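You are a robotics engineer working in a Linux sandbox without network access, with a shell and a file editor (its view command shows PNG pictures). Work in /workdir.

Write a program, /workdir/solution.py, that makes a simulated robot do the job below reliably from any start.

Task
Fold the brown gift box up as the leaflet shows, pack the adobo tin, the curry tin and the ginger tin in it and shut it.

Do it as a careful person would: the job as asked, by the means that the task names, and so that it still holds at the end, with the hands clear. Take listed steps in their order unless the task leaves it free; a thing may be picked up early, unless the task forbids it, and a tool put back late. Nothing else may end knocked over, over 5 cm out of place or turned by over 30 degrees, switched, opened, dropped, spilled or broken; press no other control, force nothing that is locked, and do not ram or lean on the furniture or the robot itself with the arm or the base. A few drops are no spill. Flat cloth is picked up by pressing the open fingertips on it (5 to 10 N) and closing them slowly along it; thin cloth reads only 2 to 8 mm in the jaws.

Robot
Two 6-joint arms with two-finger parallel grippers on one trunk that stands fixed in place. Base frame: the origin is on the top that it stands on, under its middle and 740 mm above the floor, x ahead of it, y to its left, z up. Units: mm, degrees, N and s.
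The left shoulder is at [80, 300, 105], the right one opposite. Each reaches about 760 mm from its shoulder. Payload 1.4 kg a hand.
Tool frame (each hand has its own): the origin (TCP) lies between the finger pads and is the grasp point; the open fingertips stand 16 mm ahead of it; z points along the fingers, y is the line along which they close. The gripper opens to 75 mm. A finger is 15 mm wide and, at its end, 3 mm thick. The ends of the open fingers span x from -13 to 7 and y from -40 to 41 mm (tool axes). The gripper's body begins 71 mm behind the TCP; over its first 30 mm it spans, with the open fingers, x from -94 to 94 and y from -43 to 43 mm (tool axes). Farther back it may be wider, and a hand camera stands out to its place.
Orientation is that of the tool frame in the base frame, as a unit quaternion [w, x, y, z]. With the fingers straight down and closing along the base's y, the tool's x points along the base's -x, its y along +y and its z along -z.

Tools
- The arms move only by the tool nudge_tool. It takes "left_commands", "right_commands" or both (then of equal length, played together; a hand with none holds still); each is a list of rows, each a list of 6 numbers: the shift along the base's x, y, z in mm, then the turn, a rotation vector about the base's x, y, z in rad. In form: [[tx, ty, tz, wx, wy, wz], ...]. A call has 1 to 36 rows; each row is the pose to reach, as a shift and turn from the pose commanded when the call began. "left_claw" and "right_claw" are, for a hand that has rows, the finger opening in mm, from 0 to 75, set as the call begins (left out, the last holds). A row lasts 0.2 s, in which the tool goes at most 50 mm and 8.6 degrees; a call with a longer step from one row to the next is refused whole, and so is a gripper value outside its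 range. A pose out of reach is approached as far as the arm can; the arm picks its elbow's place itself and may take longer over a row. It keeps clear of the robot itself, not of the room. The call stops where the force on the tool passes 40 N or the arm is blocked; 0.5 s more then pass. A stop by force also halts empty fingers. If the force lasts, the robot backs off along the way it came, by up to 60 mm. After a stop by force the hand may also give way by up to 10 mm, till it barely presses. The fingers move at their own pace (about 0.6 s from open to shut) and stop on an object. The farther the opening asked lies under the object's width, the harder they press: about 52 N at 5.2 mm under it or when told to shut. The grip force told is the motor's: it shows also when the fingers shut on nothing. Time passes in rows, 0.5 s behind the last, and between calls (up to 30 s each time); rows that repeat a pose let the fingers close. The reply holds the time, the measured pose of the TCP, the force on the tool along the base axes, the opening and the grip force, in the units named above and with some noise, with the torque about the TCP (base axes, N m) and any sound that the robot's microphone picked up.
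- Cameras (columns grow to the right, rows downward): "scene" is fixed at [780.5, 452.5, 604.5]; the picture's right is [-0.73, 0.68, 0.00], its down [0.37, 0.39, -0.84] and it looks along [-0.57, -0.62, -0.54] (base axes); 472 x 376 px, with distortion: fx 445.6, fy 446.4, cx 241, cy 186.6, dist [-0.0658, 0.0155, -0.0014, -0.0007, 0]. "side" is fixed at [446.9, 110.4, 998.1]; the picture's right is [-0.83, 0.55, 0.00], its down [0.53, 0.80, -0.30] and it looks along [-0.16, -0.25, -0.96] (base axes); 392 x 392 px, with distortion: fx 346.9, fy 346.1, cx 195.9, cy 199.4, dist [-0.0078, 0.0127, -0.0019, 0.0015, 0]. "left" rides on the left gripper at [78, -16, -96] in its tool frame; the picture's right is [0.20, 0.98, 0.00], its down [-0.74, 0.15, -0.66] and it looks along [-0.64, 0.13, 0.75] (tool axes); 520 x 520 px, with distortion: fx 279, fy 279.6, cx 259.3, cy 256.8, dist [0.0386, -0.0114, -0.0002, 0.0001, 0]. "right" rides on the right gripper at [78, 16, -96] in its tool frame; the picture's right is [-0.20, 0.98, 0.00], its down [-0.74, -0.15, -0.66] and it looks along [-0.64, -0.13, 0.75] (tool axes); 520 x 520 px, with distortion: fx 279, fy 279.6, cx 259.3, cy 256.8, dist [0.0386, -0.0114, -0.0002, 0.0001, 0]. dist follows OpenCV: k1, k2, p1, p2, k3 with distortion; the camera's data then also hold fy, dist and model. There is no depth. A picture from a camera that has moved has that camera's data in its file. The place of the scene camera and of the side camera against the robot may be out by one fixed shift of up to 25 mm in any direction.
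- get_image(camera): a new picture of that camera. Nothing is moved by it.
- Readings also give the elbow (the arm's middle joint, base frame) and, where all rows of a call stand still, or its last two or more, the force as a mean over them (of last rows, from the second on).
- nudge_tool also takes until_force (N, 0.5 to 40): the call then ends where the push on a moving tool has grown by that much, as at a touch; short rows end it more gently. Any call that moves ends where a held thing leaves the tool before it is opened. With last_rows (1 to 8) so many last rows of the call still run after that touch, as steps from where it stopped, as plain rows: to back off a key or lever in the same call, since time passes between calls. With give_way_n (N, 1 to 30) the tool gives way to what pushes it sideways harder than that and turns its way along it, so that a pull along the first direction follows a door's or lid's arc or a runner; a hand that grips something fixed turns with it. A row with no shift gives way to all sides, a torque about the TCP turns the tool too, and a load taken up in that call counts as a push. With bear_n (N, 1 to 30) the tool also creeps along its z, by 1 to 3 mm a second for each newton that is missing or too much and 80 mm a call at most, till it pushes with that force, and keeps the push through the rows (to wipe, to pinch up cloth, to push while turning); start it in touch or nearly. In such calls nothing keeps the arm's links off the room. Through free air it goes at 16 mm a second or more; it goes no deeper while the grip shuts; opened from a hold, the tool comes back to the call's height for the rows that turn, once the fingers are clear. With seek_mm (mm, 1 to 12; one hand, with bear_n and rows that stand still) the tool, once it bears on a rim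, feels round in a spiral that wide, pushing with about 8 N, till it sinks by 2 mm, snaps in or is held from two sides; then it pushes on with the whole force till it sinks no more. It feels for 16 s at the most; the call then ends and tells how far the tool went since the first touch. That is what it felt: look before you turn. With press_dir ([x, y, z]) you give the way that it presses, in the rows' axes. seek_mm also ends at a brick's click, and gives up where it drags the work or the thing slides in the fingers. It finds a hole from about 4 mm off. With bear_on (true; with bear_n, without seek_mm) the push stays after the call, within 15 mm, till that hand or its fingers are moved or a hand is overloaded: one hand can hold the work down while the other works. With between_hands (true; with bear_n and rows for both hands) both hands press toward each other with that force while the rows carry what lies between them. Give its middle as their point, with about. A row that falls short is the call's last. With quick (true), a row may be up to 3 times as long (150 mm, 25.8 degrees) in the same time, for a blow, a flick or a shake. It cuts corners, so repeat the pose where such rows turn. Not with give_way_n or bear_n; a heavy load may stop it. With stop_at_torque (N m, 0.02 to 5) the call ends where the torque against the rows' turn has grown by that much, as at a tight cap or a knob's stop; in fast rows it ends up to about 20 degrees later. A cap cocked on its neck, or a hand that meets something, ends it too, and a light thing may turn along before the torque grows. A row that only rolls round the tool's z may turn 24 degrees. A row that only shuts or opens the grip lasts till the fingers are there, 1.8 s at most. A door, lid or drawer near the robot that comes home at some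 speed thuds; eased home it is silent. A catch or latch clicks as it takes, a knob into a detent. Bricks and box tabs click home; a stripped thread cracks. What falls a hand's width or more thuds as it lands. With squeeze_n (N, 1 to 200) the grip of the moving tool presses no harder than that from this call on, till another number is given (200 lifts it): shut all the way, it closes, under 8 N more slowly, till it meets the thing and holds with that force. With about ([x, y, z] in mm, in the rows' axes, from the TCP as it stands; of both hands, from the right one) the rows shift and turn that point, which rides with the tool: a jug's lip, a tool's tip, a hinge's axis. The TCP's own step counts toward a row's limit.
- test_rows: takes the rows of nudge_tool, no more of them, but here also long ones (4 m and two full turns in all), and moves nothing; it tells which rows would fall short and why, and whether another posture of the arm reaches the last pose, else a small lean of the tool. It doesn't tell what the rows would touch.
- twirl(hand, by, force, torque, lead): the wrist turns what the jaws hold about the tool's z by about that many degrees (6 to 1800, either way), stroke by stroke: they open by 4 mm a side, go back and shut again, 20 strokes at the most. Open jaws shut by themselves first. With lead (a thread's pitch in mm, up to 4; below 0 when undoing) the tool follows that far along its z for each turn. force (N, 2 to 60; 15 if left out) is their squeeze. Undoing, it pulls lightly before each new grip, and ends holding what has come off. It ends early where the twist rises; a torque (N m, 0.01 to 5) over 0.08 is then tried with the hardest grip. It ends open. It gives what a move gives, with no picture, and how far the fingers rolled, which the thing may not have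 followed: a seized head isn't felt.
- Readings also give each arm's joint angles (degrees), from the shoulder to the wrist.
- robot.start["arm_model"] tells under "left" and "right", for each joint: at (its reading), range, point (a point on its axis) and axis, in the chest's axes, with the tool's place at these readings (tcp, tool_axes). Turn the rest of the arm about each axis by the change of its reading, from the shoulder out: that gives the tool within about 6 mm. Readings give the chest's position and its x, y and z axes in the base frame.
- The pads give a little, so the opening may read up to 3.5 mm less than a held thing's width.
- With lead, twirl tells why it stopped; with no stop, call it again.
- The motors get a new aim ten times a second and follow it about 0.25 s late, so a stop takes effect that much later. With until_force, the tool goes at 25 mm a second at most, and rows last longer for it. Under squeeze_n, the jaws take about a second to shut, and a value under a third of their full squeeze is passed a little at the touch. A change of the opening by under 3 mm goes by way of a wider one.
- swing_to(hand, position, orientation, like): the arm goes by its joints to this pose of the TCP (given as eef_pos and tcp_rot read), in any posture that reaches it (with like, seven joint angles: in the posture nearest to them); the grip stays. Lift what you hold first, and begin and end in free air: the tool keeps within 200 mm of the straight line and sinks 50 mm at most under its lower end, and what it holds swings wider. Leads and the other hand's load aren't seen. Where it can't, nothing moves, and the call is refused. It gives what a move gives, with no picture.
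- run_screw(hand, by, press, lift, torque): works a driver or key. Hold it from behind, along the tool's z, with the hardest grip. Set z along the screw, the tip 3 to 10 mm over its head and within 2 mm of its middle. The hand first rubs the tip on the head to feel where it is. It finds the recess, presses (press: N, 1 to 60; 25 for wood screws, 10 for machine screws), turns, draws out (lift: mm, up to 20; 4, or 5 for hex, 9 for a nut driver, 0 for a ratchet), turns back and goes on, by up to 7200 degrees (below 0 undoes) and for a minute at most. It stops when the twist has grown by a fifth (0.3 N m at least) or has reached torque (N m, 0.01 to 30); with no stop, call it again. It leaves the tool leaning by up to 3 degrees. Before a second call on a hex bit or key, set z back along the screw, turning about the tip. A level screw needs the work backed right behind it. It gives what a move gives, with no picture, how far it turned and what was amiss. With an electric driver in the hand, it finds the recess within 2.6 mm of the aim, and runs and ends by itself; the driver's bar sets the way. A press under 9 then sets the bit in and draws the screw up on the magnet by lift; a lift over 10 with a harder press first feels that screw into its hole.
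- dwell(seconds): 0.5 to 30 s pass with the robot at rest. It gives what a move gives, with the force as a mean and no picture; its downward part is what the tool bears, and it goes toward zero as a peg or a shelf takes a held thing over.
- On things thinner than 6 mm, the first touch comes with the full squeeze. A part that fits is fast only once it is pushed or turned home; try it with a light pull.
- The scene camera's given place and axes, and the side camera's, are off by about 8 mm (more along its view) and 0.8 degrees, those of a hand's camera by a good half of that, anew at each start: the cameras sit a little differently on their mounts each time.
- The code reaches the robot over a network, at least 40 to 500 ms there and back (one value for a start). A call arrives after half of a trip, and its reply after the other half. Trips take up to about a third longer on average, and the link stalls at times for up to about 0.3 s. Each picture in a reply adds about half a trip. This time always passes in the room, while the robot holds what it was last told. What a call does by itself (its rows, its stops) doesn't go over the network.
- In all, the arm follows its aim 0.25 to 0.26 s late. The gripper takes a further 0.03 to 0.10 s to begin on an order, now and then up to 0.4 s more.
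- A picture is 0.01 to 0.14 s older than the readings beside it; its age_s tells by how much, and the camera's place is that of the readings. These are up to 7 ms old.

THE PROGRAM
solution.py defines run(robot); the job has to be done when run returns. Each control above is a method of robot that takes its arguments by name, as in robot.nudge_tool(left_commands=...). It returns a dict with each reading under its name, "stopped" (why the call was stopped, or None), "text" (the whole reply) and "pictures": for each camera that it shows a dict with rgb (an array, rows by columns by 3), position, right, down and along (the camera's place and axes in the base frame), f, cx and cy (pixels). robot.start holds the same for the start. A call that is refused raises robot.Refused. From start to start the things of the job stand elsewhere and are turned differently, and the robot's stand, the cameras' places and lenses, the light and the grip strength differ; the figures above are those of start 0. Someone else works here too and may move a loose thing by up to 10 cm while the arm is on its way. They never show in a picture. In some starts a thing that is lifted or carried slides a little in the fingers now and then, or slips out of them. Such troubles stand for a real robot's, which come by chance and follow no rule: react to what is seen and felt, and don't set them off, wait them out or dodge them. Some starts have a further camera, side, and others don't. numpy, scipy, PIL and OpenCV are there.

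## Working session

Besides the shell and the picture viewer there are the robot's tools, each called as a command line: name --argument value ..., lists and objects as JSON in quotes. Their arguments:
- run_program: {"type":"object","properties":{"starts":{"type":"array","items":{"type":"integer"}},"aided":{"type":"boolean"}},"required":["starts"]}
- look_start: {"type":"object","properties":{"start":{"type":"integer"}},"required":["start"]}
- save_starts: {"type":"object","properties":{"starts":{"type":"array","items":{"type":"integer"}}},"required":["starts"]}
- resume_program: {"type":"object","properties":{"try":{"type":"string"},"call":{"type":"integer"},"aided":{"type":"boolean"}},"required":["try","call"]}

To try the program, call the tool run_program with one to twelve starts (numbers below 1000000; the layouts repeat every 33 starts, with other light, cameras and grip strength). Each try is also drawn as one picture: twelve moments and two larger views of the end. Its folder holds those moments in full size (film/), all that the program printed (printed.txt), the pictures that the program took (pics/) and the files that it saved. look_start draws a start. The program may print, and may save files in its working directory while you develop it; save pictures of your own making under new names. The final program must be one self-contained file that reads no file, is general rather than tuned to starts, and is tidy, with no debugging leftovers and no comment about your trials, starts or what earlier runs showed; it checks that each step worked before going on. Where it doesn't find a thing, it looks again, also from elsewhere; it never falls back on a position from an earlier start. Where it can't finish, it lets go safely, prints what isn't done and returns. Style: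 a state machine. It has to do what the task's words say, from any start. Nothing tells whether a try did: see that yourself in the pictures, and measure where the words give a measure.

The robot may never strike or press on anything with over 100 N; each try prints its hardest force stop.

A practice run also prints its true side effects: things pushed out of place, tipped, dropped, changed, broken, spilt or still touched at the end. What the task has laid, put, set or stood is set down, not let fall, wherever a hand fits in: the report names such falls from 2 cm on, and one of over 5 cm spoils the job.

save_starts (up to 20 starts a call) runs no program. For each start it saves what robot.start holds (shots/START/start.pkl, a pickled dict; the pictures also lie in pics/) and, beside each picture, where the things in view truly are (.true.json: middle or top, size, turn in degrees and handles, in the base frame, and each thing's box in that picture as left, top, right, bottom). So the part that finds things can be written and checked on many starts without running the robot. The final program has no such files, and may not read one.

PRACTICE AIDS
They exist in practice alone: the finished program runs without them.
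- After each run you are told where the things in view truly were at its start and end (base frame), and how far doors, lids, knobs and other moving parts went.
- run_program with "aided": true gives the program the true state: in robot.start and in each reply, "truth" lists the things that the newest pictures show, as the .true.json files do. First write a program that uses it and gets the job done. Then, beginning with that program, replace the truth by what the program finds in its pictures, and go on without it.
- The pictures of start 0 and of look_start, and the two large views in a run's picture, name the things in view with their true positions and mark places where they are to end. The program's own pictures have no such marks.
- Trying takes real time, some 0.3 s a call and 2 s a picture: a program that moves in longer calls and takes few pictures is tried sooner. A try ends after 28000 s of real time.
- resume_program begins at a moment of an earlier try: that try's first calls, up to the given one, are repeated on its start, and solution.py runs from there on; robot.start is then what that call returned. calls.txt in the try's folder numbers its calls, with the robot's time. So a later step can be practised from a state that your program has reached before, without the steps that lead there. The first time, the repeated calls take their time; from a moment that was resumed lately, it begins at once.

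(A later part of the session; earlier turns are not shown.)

```bash
cd /workdir; ls; wc -l src/*.py dev/*.py | tail -70; cat src/a_geometry.py
```

```text
dev
pics
runs
shots
solution.py
src
start0
tmp
   122 src/c_box.py
   403 src/d_world.py
   211 src/e_body.py
    69 src/g_job.py
     3 dev/all.py
    77 dev/arm.py
    19 dev/base.py
    41 dev/box.py
    33 dev/cam.py
    33 dev/clash.py
    85 dev/debug.py
    19 dev/dry.py
    20 dev/e1.py
    17 dev/e10.py
    29 dev/e11.py
    10 dev/e12.py
    20 dev/e13.py
     8 dev/e14.py
    12 dev/e15.py
    18 dev/e16.py
    20 dev/e17.py
    13 dev/e18.py
    17 dev/e19.py
    30 dev/e2.py
    13 dev/e20.py
    16 dev/e21.py
    13 dev/e22.py
     9 dev/e23.py
     3 dev/e24.py
     2 dev/e25.py
    12 dev/e26.py
     5 dev/e27.py
     6 dev/e28.py
    10 dev/e29.py
    42 dev/e3.py
     7 dev/e30.py
     6 dev/e31.py
    11 dev/e32.py
    12 dev/e33.py
     7 dev/e34.py
     7 dev/e35.py
     5 dev/e36.py
     8 dev/e37.py
    15 dev/e38.py
     8 dev/e39.py
    24 dev/e4.py
    13 dev/e40.py
     4 dev/e41.py
     8 dev/e42.py
    17 dev/e43.py
     4 dev/e44.py
     8 dev/e45.py
    24 dev/e46.py
    19 dev/e5.py
    37 dev/e6.py
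    32 dev/e7.py
    28 dev/e8.py
    28 dev/e9.py
    25 dev/fake.py
    69 dev/kin.py
    42 dev/load.py
    20 dev/mont.py
     5 dev/off.py
    35 dev/p1.py
   536 dev/p2.py
   431 dev/p3.py
    47 dev/scan.py
    22 dev/x1.py
   225 dev/xlib.py
  3519 total
"""Folds the gift box, packs the three tins in it and shuts it.

The program is a state machine (Job).  It keeps one estimate (World) of the arms' true geometry, the cameras' places,
the box's pose and its crease angles, and corrects it with every picture.  Units are mm, degrees, N and N m.
"""
import copy
import math
from typing import NamedTuple

import cv2
import numpy as np
from scipy.sparse.csgraph import dijkstra
from scipy.spatial.transform import Rotation

HANDS = ("left", "right")
SIDE = {"left": -1, "right": 1}
OTHER = {"left": "right", "right": "left"}
AHEAD, ALONG, UP = np.eye(3)
TIP = np.array([0.0, 0.0, 16.0])
TCP = np.zeros(3)


class Trouble(Exception):
    """A step did not turn out as it should."""


class Stopped(Trouble):
    """The robot stopped a move, or could not finish it."""


# ---------------------------------------------------------------------------------------------------------- geometry

def sind(degrees):
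    return np.sin(np.radians(degrees))


def cosd(degrees):
    return np.cos(np.radians(degrees))


def norm(vectors):
    return np.linalg.norm(vectors, axis=-1)


def unit(vectors):
    vectors = np.asarray(vectors, float)
    return vectors / np.maximum(norm(vectors), 1e-9)[..., None]


def wrapped(degrees):
    return (degrees + 180) % 360 - 180


def turn(vector):
    """The rotation about a vector by its length in degrees."""
    return Rotation.from_rotvec(np.radians(vector)).as_matrix()


def turn_between(first, second):
    """The vector whose turn takes the first axes to the second."""
    return np.degrees(Rotation.from_matrix(second @ np.swapaxes(first, -1, -2)).as_rotvec())


def turn_about(index, degrees):
    """Rotations about a coordinate axis, one for each angle."""
    out = np.zeros(np.shape(degrees) + (3, 3))
    a, b = (index + 1) % 3, (index + 2) % 3
    out[..., index, index] = 1
    out[..., a, a] = out[..., b, b] = cosd(degrees)
    out[..., b, a] = sind(degrees)
    out[..., a, b] = -out[..., b, a]
    return out


def tool_axes(fingers, camera):
    """The tool's orientation with its fingers along one direction and its camera side toward another."""
    z = unit(fingers)
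    x = unit(camera - z * np.dot(camera, z))
    return np.column_stack([x, np.cross(z, x), z])


class Aim(NamedTuple):
    """A pose of the tool, with the force and the moment that it is to put on its fingertips' surroundings."""
    place: np.ndarray
    axes: np.ndarray
    force: np.ndarray = np.zeros(3)
    moment: np.ndarray = np.zeros(3)

    @staticmethod
    def of(point, fingers, camera, force=(0, 0, 0), moment=(0, 0, 0), held=TIP):
        """The aim that brings the tool's point `held` to `point`, where the force acts."""
        axes, force = tool_axes(fingers, np.asarray(camera, float)), np.asarray(force, float)
        return Aim(point - axes @ held, axes, force, np.cross(axes @ (held - TIP), force) / 1000 + moment)

    @property
    def tip(self):
        return self.place + self.axes @ TIP

    def shifted(self, offset):
        return self._replace(place=self.place + offset)

    def backed(self, mm):
        return self.shifted(-self.axes[:, 2] * mm)

    def pushing(self, force=(0, 0, 0), moment=(0, 0, 0)):
        return self._replace(force=np.asarray(force, float), moment=np.asarray(moment, float))

    def turned(self, rotation, pivot):
        return self._replace(place=pivot + rotation @ (self.place - pivot), axes=rotation @ self.axes)

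    def toward(self, other, share):
        place, force, moment = (a + (b - a) * share for a, b in
                                ((self.place, other.place), (self.force, other.force), (self.moment, other.moment)))
        return Aim(place, turn(turn_between(self.axes, other.axes) * share) @ self.axes, force, moment)


class Frame:
    """Coordinates (f, u, z) on the box's base: f toward its front wall, u toward one of its sides, z up.

    A pose is (x, y, yaw); an array of poses gives as many frames.  The frame of side -1 is the mirror image of that of
    side +1, so one set of aims serves both hands.
    """

    def __init__(self, pose, side=1):
        self.pose = np.array(pose, float)
        self.side = side
        self.origin = self.pose * [1, 1, 0]
        self.axes = turn_about(2, self.pose[..., 2] - 90) * [1, side, 1]

    def point(self, local):
        return self.origin + self.axes @ np.asarray(local, float)

    def place(self, aim):
        return Aim(self.point(aim.place), self.axes @ aim.axes * [1, self.side, 1], self.axes @ aim.force,
                   self.side * self.axes @ aim.moment)

    def local(self, aim):
        return Aim((aim.place - self.origin) @ self.axes, self.axes.T @ aim.axes * [1, self.side, 1])
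```

```bash
cd /workdir; cat src/b_arm.py src/c_box.py
```

```text
# --------------------------------------------------------------------------------------------------------------- arms

class Arm:
    """Closed-form kinematics of one arm, as it is read and as it truly stands.

    The errors are: joint offsets (6), the foot's shift (3) and lean (2), the tool's shift (3), sag under gravity (4).
    """
    JOINTS = [0, 1, 3, 4, 5, 6]
    STRAIGHT = np.array([0, 0, 90, 0, 90, 0.0])
    TOOL = np.array([[0, 0, 1], [0, 1, 0], [-1, 0, 0.0]])
    ERRORS = 18

    def __init__(self, model, chest):
        at = np.array(model["at"], float)[self.JOINTS]
        self.limits = np.array(model["range"], float)[self.JOINTS]
        points = np.vstack([np.array(model["point"], float)[self.JOINTS], model["tcp"]]) + chest
        axes = unit(np.array(model["axis"], float)[self.JOINTS])
        for i in range(6):
            step = turn(axes[i] * (self.STRAIGHT[i] - at[i]))
            points[i:] = (points[i:] - points[i]) @ step.T + points[i]
            axes[i:] = axes[i:] @ step.T
        self.sign = np.sign(axes[range(6), [2, 1, 1, 1, 2, 0]])
        self.foot = points[0] * [1, 1, 0]
        flat = (points - self.foot) * [1, 0, 1]
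        wrist = np.array([flat[4, 0], 0, flat[5, 2]])
        self.shoulder = flat[1]
        self.links = np.array([flat[2] - flat[1], flat[3] - flat[2], wrist - flat[3], flat[6] - wrist])
        self.planar = self.links[:3, 0] + 1j * self.links[:3, 2]
        self.error = np.zeros(self.ERRORS)

    def loads(self, joints):
        """The torque of gravity on each joint, as a share of a usual one."""
        angles = (joints - self.STRAIGHT) * self.sign
        pitch = np.cumsum(angles[..., 1:4], axis=-1)
        upper, fore, last = np.moveaxis((self.planar * np.exp(-1j * np.radians(pitch))).real, -1, 0)
        hand = 1.1 * last + 90 * cosd(pitch[..., 2]) * cosd(angles[..., 4])
        sideways = -sind(pitch[..., 2]) * sind(angles[..., 4])
        none = np.zeros_like(hand)
        return np.stack([none, (2.6 * upper + 1.6 * fore + hand) / 900, (1.6 * fore + hand) / 500, hand / 150, sideways, none], -1)

    def offsets(self, joints, error):
        return error[:6] + self.loads(joints) * np.r_[0, error[14:18], 0]

    def chain(self, joints, error=None):
        """The tool's place and axes, and the shoulder, elbow, forearm's end, wrist and wrist motor, at these readings."""
        error = self.error if error is None else error
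        angles = (joints + self.offsets(joints, error) - self.STRAIGHT) * self.sign
        frame = turn_about(0, error[9]) @ turn_about(1, error[10]) @ turn_about(2, angles[..., 0])
        points = [self.foot + error[6:9] + frame @ self.shoulder]
        for i in range(3):
            frame = frame @ turn_about(1, angles[..., i + 1])
            points.append(points[-1] + frame @ self.links[i])
        points.append(points[3] + 55 * frame[..., 2])
        frame = frame @ turn_about(2, angles[..., 4]) @ turn_about(0, angles[..., 5])
        axes = frame @ self.TOOL
        return points[3] + frame @ self.links[3] + axes @ error[11:14], axes, np.stack(points, -2)

    def true(self, joints, error=None):
        return Aim(*self.chain(joints, error)[:2])

    def read(self, joints):
        return self.true(joints, np.zeros(self.ERRORS))

    def solve(self, aim):
        """The joint readings that truly give this pose, and the room in degrees that they leave to the limits."""
        error = self.error
        lean = turn_about(0, error[9]) @ turn_about(1, error[10])
        wrist = (aim.place - aim.axes @ (error[11:14] + self.TOOL.T @ self.links[3]) - self.foot - error[6:9]) @ lean
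        yaw = np.degrees(np.arctan2(wrist[..., 1], wrist[..., 0]))
        frame = turn_about(2, -yaw) @ lean.T @ aim.axes @ self.TOOL.T
        side = np.arcsin(np.clip(frame[..., 1, 0], -1, 1))
        pitch = np.arctan2(-frame[..., 2, 0], frame[..., 0, 0])
        pitch = np.where(pitch < -2, pitch + 2 * np.pi, pitch)
        roll = np.arctan2(-frame[..., 1, 2], frame[..., 1, 1])
        upper, fore, last = self.planar
        span = (np.hypot(wrist[..., 0], wrist[..., 1]) - self.shoulder[0] + 1j * (wrist[..., 2] - self.shoulder[2])
                - last * np.exp(-1j * pitch))
        cosine = (abs(span) ** 2 - abs(upper) ** 2 - abs(fore) ** 2) / (2 * abs(upper) * abs(fore))
        elbow = np.arccos(np.clip(cosine, -1, 1)) + np.angle(fore / upper)
        lift = -np.angle(span / (upper + fore * np.exp(-1j * elbow)))
        angles = np.degrees(np.stack([np.radians(yaw), lift, elbow, pitch - lift - elbow, side, roll], -1))
        joints = angles * self.sign + self.STRAIGHT
        joints = joints - self.offsets(joints - error[:6], error)
        room = np.minimum(joints - self.limits[:, 0], self.limits[:, 1] - joints).min(-1)
        return joints, np.minimum(room, 200 * (0.97 - cosine))


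class Balls(NamedTuple):
    """A shape made of spheres."""
    centres: np.ndarray
    radii: np.ndarray

    def part(self, which):
        return Balls(self.centres[..., which, :], self.radii[which])

    def joined(self, *others):
        return Balls(*(np.concatenate(parts) for parts in zip(self, *others)))

    def gap_to(self, other):
        """The least distance between the surfaces of two shapes."""
        between = norm(self.centres[..., :, None, :] - other.centres[..., None, :, :])
        return (between - self.radii[:, None] - other.radii).min((-1, -2))


# Spheres as (x, y, z, radius) in the tool's frame; a finger's y counts from its pad.
FINGER = np.array([(-1, 1, 11, 6), (-6, 2, 0, 11), (-3, 4, -17, 11), (-21, 4, -19, 11), (-4, 9, -37, 15), (-35, 9, -38, 15),
                   (-5, 13, -55, 17), (-38, 13, -55, 17), (-72, 13, -56, 17)], float)
PALM = np.array([(x, y, -76, 21) for x in (-79, -44, -8) for y in (-26, 26)] + [(-44, y, -70, 15) for y in (-52, 52)]
                + [(-44, 0, z, 32) for z in (-110, -145, -180)], float)
STALK = np.array([(0, 0, -116, 12), (25, 5, -112, 10), (50, 10, -106, 10), (81, 16, -101, 19)], float)
FINGERS = slice(0, 2 * len(FINGER))
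GRIPPER = slice(0, FINGERS.stop + len(PALM))
HAND = slice(0, GRIPPER.stop + len(STALK))
MOVING = slice(0, HAND.stop + 8)
STAND = slice(MOVING.stop, None)
TRUNK = Balls(np.array([(0, 0, z) for z in range(20, 700, 45)], float), np.r_[50, np.full(15, 30.0)])


def arm_balls(arm, hand, joints, gap):
    """The arm at these joint readings as spheres, from the fingers to the foot."""
    place, axes, points = arm.chain(joints)
    finger = FINGER + [0, gap / 2, 0, 0]
    tool = np.vstack([finger, finger * [1, -1, 1, 1], PALM, STALK * [1, SIDE[hand], 1, 1]])
    shoulder, elbow, forearm, wrist, motor = np.moveaxis(points, -2, 0)
    quarters = (0.25, 0.5, 0.75)
    links = [(wrist, 40), (motor, 38), (forearm, 42), *((forearm + (elbow - forearm) * t, 38) for t in quarters), (elbow, 52),
             *((elbow + (shoulder - elbow) * t, 40) for t in quarters), (shoulder, 48),
             (np.broadcast_to(arm.foot + 25 * UP, shoulder.shape), 48)]
    centres = place[..., None, :] + tool[:, :3] @ np.swapaxes(axes, -1, -2)
    return Balls(np.concatenate([centres, np.stack([p for p, _ in links], -2)], -2), np.r_[tool[:, 3], [r for _, r in links]])


# ---------------------------------------------------------------------------------------------------------------- box

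CARD = 3.0


def mirrored(half):
    return half + [(f, -u) for f, u in half[::-1]]


def blank_panels():
    """Each panel of the flat blank: its parent, a point and the direction of its crease, and its outline (f, u)."""
    ear = [(66, 100), (126.5, 100), (125, 135), (110, 160), (66, 160)]
    wing = [(-131, 92), (-131, 100), (-136, 112), (-148, 127), (-165, 140), (-185, 148), (-227, 148), (-248, 94), (-248, 92)]
    panels = {
        "base": (None, (0, 0), (0, 0), mirrored([(64, 103.3), (-64, 103.3)])),
        "front": ("base", (64, 0), (0, -1), mirrored([(117.5, 0.1), (120.7, 7.8), (128.5, 11), (128.5, 100), (64, 100)])),
        "back": ("base", (-64, 0), (0, 1), mirrored([(-64, 100), (-129, 100)])),
        "lid": ("back", (-129, 0), (0, 1), mirrored([(-129, 92), (-254.3, 92)])),
        "flap": ("lid", (-254.3, 0), (0, 1), mirrored([(-254.3, 88), (-294, 88), (-306, 83), (-312, 70)])),
    }
    for side, sign in SIDE.items():
        for name, parent, crease, outline in (
                ("front ear", "front", 100, ear),
                ("back ear", "back", 100, [(-f, u) for f, u in ear]),
                ("outer", "base", 103.3, [(64, 103.3), (64, 168.4), (-64, 168.4), (-64, 103.3)]),
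                ("top", side + " outer", 168.4, [(64, 168.4), (64, 175.2), (-64, 175.2), (-64, 168.4)]),
                ("inner", side + " top", 175.2, [(60, 175.2), (60, 236), (-60, 236), (-60, 175.2)]),
                ("wing", "lid", 92, wing)):
            panels[f"{side} {name}"] = (parent, (0, sign * crease), (sign, 0), [(f, sign * u) for f, u in outline])
    return panels


PANELS = blank_panels()
NAMES = list(PANELS)


def anticlockwise(outline):
    outline = np.array(outline, np.float32)
    return outline.astype(float)[::1 if cv2.contourArea(outline, True) > 0 else -1]


def sides_of(outline):
    """The start, end and right-hand normal of each side of a polygon."""
    ends = np.roll(outline, -1, axis=0)
    return zip(outline, ends, unit((ends - outline)[:, ::-1] * [1, -1]))


def panel_bounds():
    """Half planes (normal, offset) that enclose each panel, the same number for all."""
    hulls = [anticlockwise(cv2.convexHull(np.array(outline, np.float32))[:, 0]) for *_, outline in PANELS.values()]
    most = max(len(hull) for hull in hulls)
    return np.array([np.resize([(*normal, -normal @ start) for start, _, normal in sides_of(hull)], (most, 3)) for hull in hulls])


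def rim_points(step=6):
    """Points along all outlines: (f, u), the outward normal, the panel's number and the number of the straight edge."""
    sides = [(panel, *side) for panel, (*_, outline) in enumerate(PANELS.values())
             for side in sides_of(anticlockwise(outline)) if norm(side[1] - side[0]) > step]
    rows = np.array([(*(start + (end - start) * share), *normal, panel, edge)
                     for edge, (panel, start, end, normal) in enumerate(sides)
                     for count in [int(norm(end - start) / step)] for share in (np.arange(count) + 0.5) / count])
    return rows[:, :2], rows[:, 2:4], rows[:, 4].astype(int), rows[:, 5].astype(int)


def lineage(name):
    return {name} | lineage(PANELS[name][0]) if name else set()


BOUNDS = panel_bounds()
RIM, RIM_NORMAL, RIM_PANEL, RIM_EDGE = rim_points()
PIVOTS = np.array([(*pivot, CARD / 2) for _, pivot, _, _ in PANELS.values()])
CREASES = np.array([(*direction, 0) for _, _, direction, _ in PANELS.values()], float)
MOVED_BY = np.array([[crease in lineage(name) for crease in NAMES] for name in NAMES])


class Box:
    """The box's panels in space, for a pose (x, y, yaw, z, tilt about x, tilt about y) and the crease angles."""

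    def __init__(self, pose, angles):
        self.centre = np.array([pose[0], pose[1], pose[3]])
        turns, shifts = [turn([pose[4], pose[5], 0]) @ Frame(pose[:3]).axes], [self.centre]
        for name, own, pivot in list(zip(NAMES, turn(CREASES * angles[:, None]), PIVOTS))[1:]:
            parent = NAMES.index(PANELS[name][0])
            turns.append(turns[parent] @ own)
            shifts.append(turns[parent] @ (pivot - own @ pivot) + shifts[parent])
        self.turns, self.shifts = np.array(turns), np.array(shifts)

    def points(self, panels, flat):
        """Where points of the flat blank, each on one of these panels, are now."""
        return np.einsum("nij,nj->ni", self.turns[panels], flat) + self.shifts[panels]

    def local(self, points):
        """The points in each panel's coordinates, with heights from the middle of the card: (panel, point, 3)."""
        return (np.reshape(points, (1, -1, 3)) - self.shifts[:, None]) @ self.turns - CARD / 2 * UP

    @staticmethod
    def outside(local):
        return (local[..., :2] @ np.swapaxes(BOUNDS[..., :2], 1, 2) + BOUNDS[:, None, :, 2]).max(-1)

    def gap_to(self, balls):
        local = self.local(balls.centres)
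        away = np.hypot(np.maximum(self.outside(local), 0), local[..., 2]).min(0) - CARD / 2
        return (away.reshape(balls.centres.shape[:-1]) - balls.radii).min(-1)

    def hits(self, eye, points, margin=0.0):
        """How far behind each point the line of sight through it meets each panel; infinite where it misses."""
        start, ends = self.local(eye), self.local(points)
        share = start[..., 2] / (start[..., 2] - ends[..., 2] + 1e-9)
        met = (share > 0) & (self.outside(start + (ends - start) * share[..., None]) < margin)
        return np.where(met, (share - 1) * norm(points - eye), np.inf)

    def motions(self, panels, points):
        """How the points move for a unit change of each pose value and crease angle: (point, value, 3)."""
        every = np.arange(len(NAMES))
        axes = np.vstack([UP, AHEAD, ALONG, np.einsum("nij,nj->ni", self.turns, CREASES)])
        pivots = np.vstack([np.tile(self.centre, (3, 1)), self.points(every, PIVOTS)])
        moved = np.c_[np.ones((len(points), 3)), MOVED_BY[panels]]
        swings = np.radians(np.cross(axes, points[:, None] - pivots)) * moved[..., None]
        shifts = np.tile(np.eye(3), (len(points), 1, 1))
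        return np.concatenate([shifts[:, :2], swings[:, :1], shifts[:, 2:], swings[:, 1:]], axis=1)
```

```bash
cd /workdir; cat src/d_world.py
```

```text
# ------------------------------------------------------------------------------------------------------------- seeing

def ramp(values, low, high):
    return np.clip((values - low) / (high - low), 0, 1)


def balanced(rgb):
    """The picture, smoothed and with its colour cast taken out: a good part of any picture shows grey things."""
    image = cv2.GaussianBlur(np.asarray(rgb, np.float32), (0, 0), 0.7)
    logs = np.log(image[::3, ::3].reshape(-1, 3) + 8)
    logs = logs[(logs[:, 1] > np.log(45)) & (logs.max(1) < np.log(245))]
    if len(logs) < 100:
        return image
    greys = logs[np.argsort(logs[:, 0] - logs[:, 2])[len(logs) // 12:len(logs) // 3]]
    cast = np.median(greys - greys.mean(1, keepdims=True), axis=0)
    return image * np.exp(-np.clip(cast, -0.15, 0.15)).astype(np.float32)


def warmth(colours):
    """How surely colours are those of card or wood, and not of the grey table or the robot."""
    red, green, blue = np.moveaxis(colours + 8, -1, 0)
    return ramp(np.log(red / blue), 0.12, 0.26) * ramp(np.log(green / blue), 0.03, 0.11) * ramp(red, 35, 60)


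def cardness(colours):
    """How surely colours are those of lit card, which is yellower than the floor."""
    red, green, blue = np.moveaxis(colours + 8, -1, 0)
    return warmth(colours) * ramp(0.9 * np.log(green / blue) - np.log(red / green), -0.05, 0.03)


class View:
    """A picture, its lens and its camera's pose as given and as estimated, with the robot's shape at that time."""

    def __init__(self, camera, picture, joints, robot):
        self.camera, self.joints, self.robot = camera, joints, robot
        self.image = balanced(picture["rgb"])
        axes = np.column_stack([picture["right"], picture["down"], picture["along"]])
        self.given = self.eye = Aim(np.array(picture["position"], float), Rotation.from_matrix(axes).as_matrix())
        self.matrix = np.array([[picture["f"], 0, picture["cx"]], [0, picture.get("fy", picture["f"]), picture["cy"]], [0, 0, 1.0]])
        self.dist = np.array(picture.get("dist", np.zeros(5)), float)

    def imagined(self, arm, joints, robot):
        """The view that this hand's camera would have at other joint readings."""
        other, now, then = copy.copy(self), arm.read(self.joints), arm.read(joints)
        other.joints, other.robot = joints, robot
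        other.given = self.given.turned(then.axes @ now.axes.T, now.place).shifted(then.place - now.place)
        return other

    def depths(self, points):
        return (points - self.eye.place) @ self.eye.axes[:, 2]

    def project(self, points):
        local = (points - self.eye.place) @ self.eye.axes
        x, y = np.moveaxis(local[..., :2] / np.maximum(local[..., 2:], 1), -1, 0)
        square = np.minimum(x * x + y * y, 2)
        k1, k2, p1, p2, k3 = self.dist
        gain = 1 + square * (k1 + square * (k2 + square * k3))
        bent = np.stack([x * gain + 2 * p1 * x * y + p2 * (square + 2 * x * x), y * gain + 2 * p2 * x * y + p1 * (square + 2 * y * y)], -1)
        return bent * np.diag(self.matrix)[:2] + self.matrix[:2, 2]

    def on_plane(self, pixels, height):
        flat = cv2.undistortPoints(np.reshape(pixels, (-1, 1, 2)).astype(float), self.matrix, self.dist)[:, 0]
        rays = np.c_[flat, np.ones(len(flat))] @ self.eye.axes.T
        return self.eye.place + rays * ((height - self.eye.place[2]) / np.minimum(rays[:, 2:], -1e-3))

    def frames(self, points, border=4):
        pixels = self.project(points)
        return (self.depths(points) > 30) & (pixels > border).all(-1) & (pixels < np.array(self.image.shape[1::-1]) - border).all(-1)

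    def shows(self, points):
        """Whether points are in the picture and not behind the robot."""
        rays = np.reshape(points - self.eye.place, (-1, 3))
        toward = self.robot.centres - self.eye.place
        along = unit(rays) @ toward.T
        covered = (along > 0) & (along < norm(rays)[:, None] + self.robot.radii) & (norm(toward) ** 2 - along ** 2 < self.robot.radii ** 2)
        return self.frames(points) & ~covered.any(1).reshape(points.shape[:-1])

    def uncovered(self):
        """An image that is 1 where the robot does not hide the table."""
        height, width = self.image.shape[:2]
        grid = np.mgrid[4:height:8, 4:width:8][::-1].transpose(1, 2, 0)
        return cv2.resize(self.shows(self.on_plane(grid, 0)).reshape(grid.shape[:2]).astype(np.float32), (width, height))

    def sample(self, pixels, image=None):
        """The picture's values at these pixels, given in rows."""
        grid = np.reshape(pixels, (-1, pixels.shape[-2], 2)).astype(np.float32)
        values = cv2.remap(self.image if image is None else image, grid, None, cv2.INTER_LINEAR, borderMode=cv2.BORDER_REPLICATE)
        return values.reshape(pixels.shape[:-1] + values.shape[2:])


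class Outline:
    """The points of the box's rims that should show as edges in a view."""

    def __init__(self, view, box, panels=None):
        eye = view.eye.place
        chosen = np.flatnonzero(np.isin(RIM_PANEL, RIM_PANEL if panels is None else panels))
        upper = box.local(eye)[RIM_PANEL[chosen], 0, 2] > 0
        points = box.points(RIM_PANEL[chosen], np.c_[RIM[chosen], CARD * upper])
        shown = view.shows(points)
        chosen, points = chosen[shown], points[shown]
        turns = box.turns[RIM_PANEL[chosen]]
        outward = np.einsum("nij,nj->ni", turns[..., :2], RIM_NORMAL[chosen])
        along = np.cross(turns[..., 2], outward)
        aside = np.cross(along, unit(points - eye))
        aside *= np.sign((aside * outward).sum(1))[:, None]
        millimetres = view.depths(points) / view.matrix[0, 0]
        stride = unit(aside) * (2.5 + 1.5 * millimetres)[:, None]
        inside, beyond = (box.hits(eye, points + sign * stride).min(0) for sign in (-1, 1))
        near = 5 + (norm(stride) + 2) / np.maximum(abs((unit(points - eye) * turns[..., 2]).sum(1)), 0.1)
        keep = (abs(inside) < near) & (beyond > near) & (norm(aside) > 0.3)
        self.points, self.millimetres, self.free = points[keep], millimetres[keep], np.isinf(beyond[keep])
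        self.panels, self.edges = RIM_PANEL[chosen][keep], RIM_EDGE[chosen][keep]
        self.pixels = view.project(self.points)
        self.normals = unit(view.project(self.points + along[keep]) - self.pixels)[:, ::-1] * [1, -1]
        self.normals *= np.sign(((view.project(self.points + stride[keep]) - self.pixels) * self.normals).sum(1))[:, None]
        self.slopes = ((view.project(self.points[:, None] + np.eye(3)) - self.pixels[:, None]) * self.normals[:, None]).sum(-1)
        self.noise = np.hypot(0.45, 0.6 / self.millimetres)
        self.shares = np.where(self.free, 1, 0.4) * np.minimum(1, 3 / np.bincount(self.edges)[self.edges])

    def candidates(self, view, reach, count=4):
        """The offsets in pixels and the weights of the likeliest card edges on each point's normal."""
        steps = np.arange(-reach - 3, reach + 4)
        tangents = self.normals[:, None, ::-1] * [1, -1]
        grid = self.pixels[:, None] + self.normals[:, None] * steps[:, None]
        before, middle, after = (view.sample(grid + shift * tangents) for shift in (-1.5, 0, 1.5))
        colours = (before + middle + after) / 3
        across = norm(colours[:, 2:] - colours[:, :-2]) / 2
        contrast = (across - norm(after - before)[:, 1:-1] / 3) / (norm(colours[:, 1:-1]) + 40)
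        left, centre, right = across[:, 1:-3], across[:, 2:-2], across[:, 3:-1]
        warm = warmth(colours)
        weights = ((centre > left) & (centre >= right)) * ramp(contrast[:, 2:-2], 0.012, 0.07) * warm[:, :-6]
        weights *= np.where(self.free[:, None], 1 - 0.6 * warm[:, 6:], 0.6)
        offsets = steps[3:-3] + (left - right) / np.minimum(2 * (left + right - 2 * centre), -1e-6)
        best = np.argsort(-weights, axis=1)[:, :count]
        return np.take_along_axis(np.clip(offsets, -reach, reach), best, 1), np.take_along_axis(weights, best, 1)

    def likelihoods(self, view):
        """How well each point lies on an edge, from 0 to 1."""
        offsets, weights = self.candidates(view, 6)
        return (ramp(weights, 0, 0.3) * np.exp(-(offsets / (1 + 2 * self.noise[:, None])) ** 2)).max(1)


def best_alignment(effects, offsets, weights, outline, starts, blurs):
    """Finds the standard normal variables whose effects bring most points onto edges, from several starts."""
    variables = starts
    for blur in blurs:
        noise = np.hypot(outline.noise, blur)
        misses = offsets - (variables @ effects.T)[..., None]
        fits = weights * np.exp(-0.5 * (misses / (1.5 * noise[:, None])) ** 2)
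        total = fits.sum(-1) + 0.03
        trust = fits.sum(-1) / total * outline.shares / noise ** 2
        targets = (fits * offsets).sum(-1) / (total - 0.03 + 1e-9)
        scores = np.log(total) @ np.sqrt(outline.shares) - 0.5 * (variables ** 2).sum(1)
        weighted = np.swapaxes(effects * trust[..., None], 1, 2)
        variables = np.linalg.solve(weighted @ effects + np.eye(effects.shape[1]), weighted @ targets[..., None])[..., 0]
    best = scores.argmax()
    return variables[best], trust[best]


class World:
    """One Gaussian estimate of the arms' errors, the cameras' errors, the box's pose and its crease angles."""
    ARM_SPREAD = [1.2, 1.2, 1.2, 2.2, 2.2, 2.2, 7, 7, 3, 0.4, 0.4, 1, 1, 1.5, 0.7, 0.7, 0.7, 0.5]
    PARTS = {"left arm": ARM_SPREAD, "right arm": ARM_SPREAD,
             "left": [5] * 3 + [0.6] * 3, "right": [5] * 3 + [0.6] * 3,
             "scene": [16] * 3 + [0.9] * 3, "side": [16] * 3 + [0.9] * 3,
             "shake": [0.7] * 3 + [0.15] * 3,
             "pose": [0, 0, 0, 0.1, 0.02, 0.02], "creases": [0.2] * len(NAMES)}

    def __init__(self, arms):
        self.arms = arms
        spread = np.concatenate(list(self.PARTS.values()))
        ends = np.cumsum([len(part) for part in self.PARTS.values()])
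        self.at = {name: np.arange(end - len(part), end) for (name, part), end in zip(self.PARTS.items(), ends)}
        self.mean, self.covariance = np.zeros(len(spread)), np.diag(spread ** 2)
        self.random = np.random.default_rng(0)

    def set_mean(self, mean):
        self.mean = mean
        for hand in HANDS:
            self.arms[hand].error = mean[self.at[hand + " arm"]]

    def reset(self, indices, values, spreads):
        self.mean[indices] = values
        self.covariance[indices] = self.covariance[:, indices] = 0
        self.covariance[indices, indices] = np.square(spreads)

    @property
    def pose(self):
        return self.mean[self.at["pose"][:3]]

    def box(self):
        return Box(self.mean[self.at["pose"]], self.mean[self.at["creases"]])

    def angle(self, name):
        return self.mean[self.at["creases"][NAMES.index(name)]]

    def expect_pose(self, pose, spread, rocking=0.3):
        """The box is now near this pose, to so many millimetres; it may stand off level by so many degrees."""
        self.reset(self.at["pose"], [*pose, 0, 0, 0], [spread, spread, 0.4 * spread, 1.2 * rocking, rocking, rocking])

    def expect_angles(self, angles, spread):
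        self.reset(self.at["creases"][[NAMES.index(name) for name in angles]], list(angles.values()), [spread] * len(angles))

    def eye(self, view, mean):
        """The camera's true pose for these values."""
        error, eye = mean[self.at[view.camera]], view.given
        if view.camera not in HANDS:
            return Aim(eye.place + error[:3], turn(error[3:]) @ eye.axes)
        arm, error = self.arms[view.camera], error + mean[self.at["shake"]]
        read, true = arm.read(view.joints), arm.true(view.joints, mean[self.at[view.camera + " arm"]])
        return Aim(true.place + true.axes @ ((eye.place - read.place) @ read.axes + error[:3]),
                   true.axes @ turn(error[3:]) @ read.axes.T @ eye.axes)

    def orient(self, view):
        view.eye = self.eye(view, self.mean)
        return view

    def eye_motions(self, view):
        """The shift and the turn in radians of the camera for a unit change of each value."""
        motions, eye = np.zeros((6, len(self.mean))), self.eye(view, self.mean)
        parts = [view.camera] + ([view.camera + " arm", "shake"] if view.camera in HANDS else [])
        for index in np.concatenate([self.at[part] for part in parts]):
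            moved = self.eye(view, self.mean + 0.1 * (np.arange(len(self.mean)) == index))
            motions[:, index] = np.r_[moved.place - eye.place, np.radians(turn_between(eye.axes, moved.axes))] / 0.1
        return motions

    def effects(self, view, outline, eye_motions):
        """How far each point of an outline moves along its normal for a unit change of each value."""
        effects = -np.c_[outline.slopes, np.cross(outline.points - view.eye.place, outline.slopes)] @ eye_motions
        own = np.r_[self.at["pose"], self.at["creases"]]
        effects[:, own] = np.einsum("nvi,ni->nv", self.box().motions(outline.panels, outline.points), outline.slopes)
        return effects

    def root(self):
        values, vectors = np.linalg.eigh(self.covariance)
        return vectors * np.sqrt(np.maximum(values, 0))

    def correct(self, view, least=0.45):
        """Fits the box's outline to a picture and keeps the result if it is good; gives the share of points that fit."""
        self.reset(self.at["shake"], 0, self.PARTS["shake"])
        prior, root, eye_motions = self.mean.copy(), self.root(), self.eye_motions(view)
        variables = np.zeros(len(prior))
        for starts, widest in ((48, 70), (6, 12), (1, 5)):
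            outline = Outline(self.orient(view), self.box())
            if outline.free.sum() < 8:
                self.set_mean(prior)
                return None
            effects = self.effects(view, outline, eye_motions) @ root
            basis = np.linalg.svd(effects, full_matrices=False)[2][:24].T
            reach = int(min(widest, 4 + 2.5 * np.percentile(norm(effects), 90)))
            offsets, weights = outline.candidates(view, reach)
            guesses = variables @ basis + self.random.normal(size=(starts, basis.shape[1])) * np.linspace(0, reach > 12 or 0.3, starts)[:, None]
            found, trust = best_alignment(effects @ basis, offsets + (effects @ variables)[:, None], weights, outline, guesses,
                                          np.r_[np.geomspace(reach / 4, 0.3, 8), 0, 0])
            variables = basis @ found
            self.set_mean(prior + root @ variables)
        outline = Outline(self.orient(view), self.box())
        fit = outline.likelihoods(view)[outline.free].mean() if outline.free.any() else 0
        if fit < least:
            self.set_mean(prior)
        else:
            self.covariance = root @ np.linalg.solve(effects.T @ (effects * trust[:, None]) + np.eye(len(prior)), root.T)
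        return fit

    def measure(self, effects, misses, noise):
        gain = np.linalg.solve(effects @ self.covariance @ effects.T + noise ** 2 * np.eye(len(misses)), effects @ self.covariance).T
        self.set_mean(self.mean + gain @ misses)
        self.covariance = self.covariance - gain @ effects @ self.covariance

    def search(self, views, centre, spread):
        """The pose within a spread of a centre at which the box best covers what looks like card in the views."""
        box, home, probes = self.box(), Frame(self.pose), []
        inner, outer = (box.points(RIM_PANEL[::3], np.c_[RIM + RIM_NORMAL * mm, np.zeros(len(RIM))][::3]) for mm in (-8, 14))
        for view in map(self.orient, views):
            beside = outer[np.isinf(box.hits(view.eye.place, outer, 6).min(0))]
            points = (np.vstack([inner, beside]) - home.origin) @ home.axes
            signs = np.r_[np.full(len(inner), 1 / len(inner)), np.full(len(beside), -1 / len(beside))]
            probes.append((view, points, signs, (cardness(view.image) - 0.5) * view.uncovered()))
        poses = centre + self.random.uniform(-1, 1, (5000, 3)) * spread
        for scatter in (14, 9, 5, 3, 0):
            frames, scores = Frame(poses), 0
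            for view, points, signs, image in probes:
                moved = frames.origin[:, None] + points @ np.swapaxes(frames.axes, 1, 2)
                scores = scores + (view.sample(view.project(moved), image) * view.frames(moved)) @ signs
            best = poses[np.argsort(-scores)[:25]]
            poses = np.vstack([best, np.repeat(best, 20, 0) + self.random.normal(size=(500, 3)) * [1, 1, 0.35] * scatter])
        return best[0]

    def sight_fingertips(self, views):
        """Finds the open fingertips in a hand's pictures, which tells how its camera sits; gives whether they were found."""
        view = self.orient(views[-1])
        lit = np.max([(seen.image[..., 0] - seen.image[..., 2]) for seen in views], axis=0)
        tips = np.array([[6, -39, 16], [6, 39, 16]])
        found = []
        for column, row in view.project(self.on_tool(view, tips)).astype(int):
            patch = lit[max(row - 45, 0):row + 60, max(column - 50, 0):column + 50]
            ground = np.median(patch[:12])
            _, blobs = cv2.connectedComponents((patch < 0.55 * ground).astype(np.uint8))
            finger = blobs == np.bincount(blobs[-1], blobs[-1] > 0).argmax()
            top = finger.any(1).argmax()
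            if ground < 30 or top < 4:
                return False
            found.append([np.nonzero(finger[top:top + 2])[1].mean() + max(column - 50, 0), top - 0.5 + max(row - 45, 0)])
        self.reset(self.at["shake"], 0, self.PARTS["shake"])
        points, mount = self.on_tool(self.orient(view), tips), self.at[view.camera]
        slopes = np.swapaxes(view.project(points[:, None] + np.eye(3)) - view.project(points)[:, None], 1, 2).reshape(4, 3)
        effects = np.zeros((4, len(self.mean)))
        effects[:, mount] = -np.c_[slopes, np.cross(np.repeat(points, 2, 0) - view.eye.place, slopes)] @ self.eye_motions(view)[:, mount]
        self.measure(effects, (found - view.project(points)).ravel(), 1.0)
        return True

    def gain(self, view, parts):
        """How much a picture from this view would tell about these values."""
        outline = Outline(self.orient(view), self.box())
        if outline.free.sum() < 25:
            return 0
        effects = self.effects(view, outline, self.eye_motions(view)) * (np.sqrt(outline.shares) / outline.noise)[:, None]
        root = self.root()
        after = root @ np.linalg.solve(root.T @ effects.T @ effects @ root + np.eye(len(root)), root.T)
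        before, after = (np.linalg.slogdet(c[np.ix_(parts, parts)] + 0.01 * np.eye(len(parts)))[1] for c in (self.covariance, after))
        return before - after

    def on_tool(self, view, points):
        tool = self.arms[view.camera].true(view.joints)
        return tool.place + points @ tool.axes.T


TINS = {"adobo tin": (135, 35), "curry tin": (17, 12), "ginger tin": (268, 32)}
TIN_RADIUS, TIN_HEIGHT, BOARD_HEIGHT = 25.5, 18, 8


def ground_grid(centre, reach, grain, height):
    steps = np.arange(-reach, reach + 1, grain)
    return np.stack(np.broadcast_arrays(centre[0] + steps[:, None], centre[1] + steps, height), -1).astype(float)


def tin_likeness(colours, name):
    """How surely colours have the hue of this tin."""
    hue, saturation, value = np.moveaxis(cv2.cvtColor(colours, cv2.COLOR_RGB2HSV), -1, 0)
    wanted, tolerance = TINS[name]
    least = 0.55 if wanted < 60 else 0.2
    return ramp(-abs(wrapped(hue - wanted)), -tolerance, -0.7 * tolerance) * ramp(saturation, least - 0.1, least + 0.05) * ramp(value, 25, 45)


def find_tin(views, name, centre, reach, grain, floor=BOARD_HEIGHT):
    """The middle of the tin that stands on a floor of this height within reach of a centre, or None."""
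    grid = ground_grid(centre, reach + 45, grain, floor + 0.6 * TIN_HEIGHT)
    away = norm(ground_grid((0, 0), 45 // grain * grain, grain, 0))
    disc, ring = ((part / part.sum()).astype(np.float32) for part in (away < TIN_RADIUS - 3, abs(away - 40) < 4))
    best, place = 0.22, None
    for view in views:
        shown = view.shows(grid).astype(np.float32)
        colours = view.sample(view.project(grid))
        alike = (tin_likeness(colours, name) * shown).astype(np.float32)
        around = np.maximum(alike, (warmth(colours) * shown).astype(np.float32) * (floor > CARD))
        scores = (cv2.filter2D(alike, -1, disc) - cv2.filter2D(around, -1, ring)) * (norm(grid[..., :2] - centre[:2]) < reach)
        peak = np.unravel_index(scores.argmax(), scores.shape)
        if scores[peak] > best:
            blob = grid[(alike > 0.4) & (norm(grid - grid[peak]) < 38)][:, :2].astype(np.float32)
            hull = cv2.moments(cv2.convexHull(blob))
            best, place = scores[peak], np.array([hull["m10"] / hull["m00"], hull["m01"] / hull["m00"], floor + TIN_HEIGHT / 2])
    return place


class TableEdge(NamedTuple):
    """The table's front edge: the direction off the table, and how far out in that direction it lies."""
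    outward: np.ndarray
    distance: float

    def overhang(self, points):
        return points @ self.outward - self.distance

    @staticmethod
    def find(views, box):
        """The longest straight border near the box that has grey table inside and wooden floor outside, or None."""
        grid, points, slopes = ground_grid(box.centre, 480, 3, 0), [], []
        for view in views:
            clear = view.shows(grid) & (norm(grid - view.eye.place) < 2.6 * view.eye.place[2])
            clear[clear] = np.isinf(box.hits(view.eye.place, grid[clear], 12).min(0))
            warm = warmth(view.sample(view.project(grid))).astype(np.float32)
            slope = np.stack([cv2.Sobel(warm, -1, 0, 1), cv2.Sobel(warm, -1, 1, 0), 0 * warm], -1)
            border = (norm(slope) > 2) & (cv2.erode(clear.astype(np.uint8), np.ones((5, 5))) > 0)
            border &= ((view.eye.place - grid) * unit(slope)).sum(-1) < 0.2 * view.eye.place[2]
            points.append(grid[border])
            slopes.append(unit(slope[border]))
        points, slopes = np.vstack(points), np.vstack(slopes)
        most, best = 0, None
        for outward in turn_about(2, np.arange(-55, 56.0))[..., 0]:
            facing = points[slopes @ outward > 0.9]
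            for distance in np.unique(np.round(facing @ outward / 4)) * 4:
                on = facing[abs(facing @ outward - distance) < 5]
                length = len(np.unique(np.round(on @ np.cross(UP, outward) / 10))) * 10
                score = length * np.exp(-abs(distance - box.centre @ outward) / 300)
                if score > most and length >= 150 and distance > box.centre @ outward:
                    most, best = score, (on, outward)
        if best is None:
            return None
        on, rough = best
        outward = np.cross(np.linalg.svd(on - on.mean(0), full_matrices=False)[2][0], UP)
        outward *= np.sign(outward @ rough)
        return TableEdge(outward, on.mean(0) @ outward)
```

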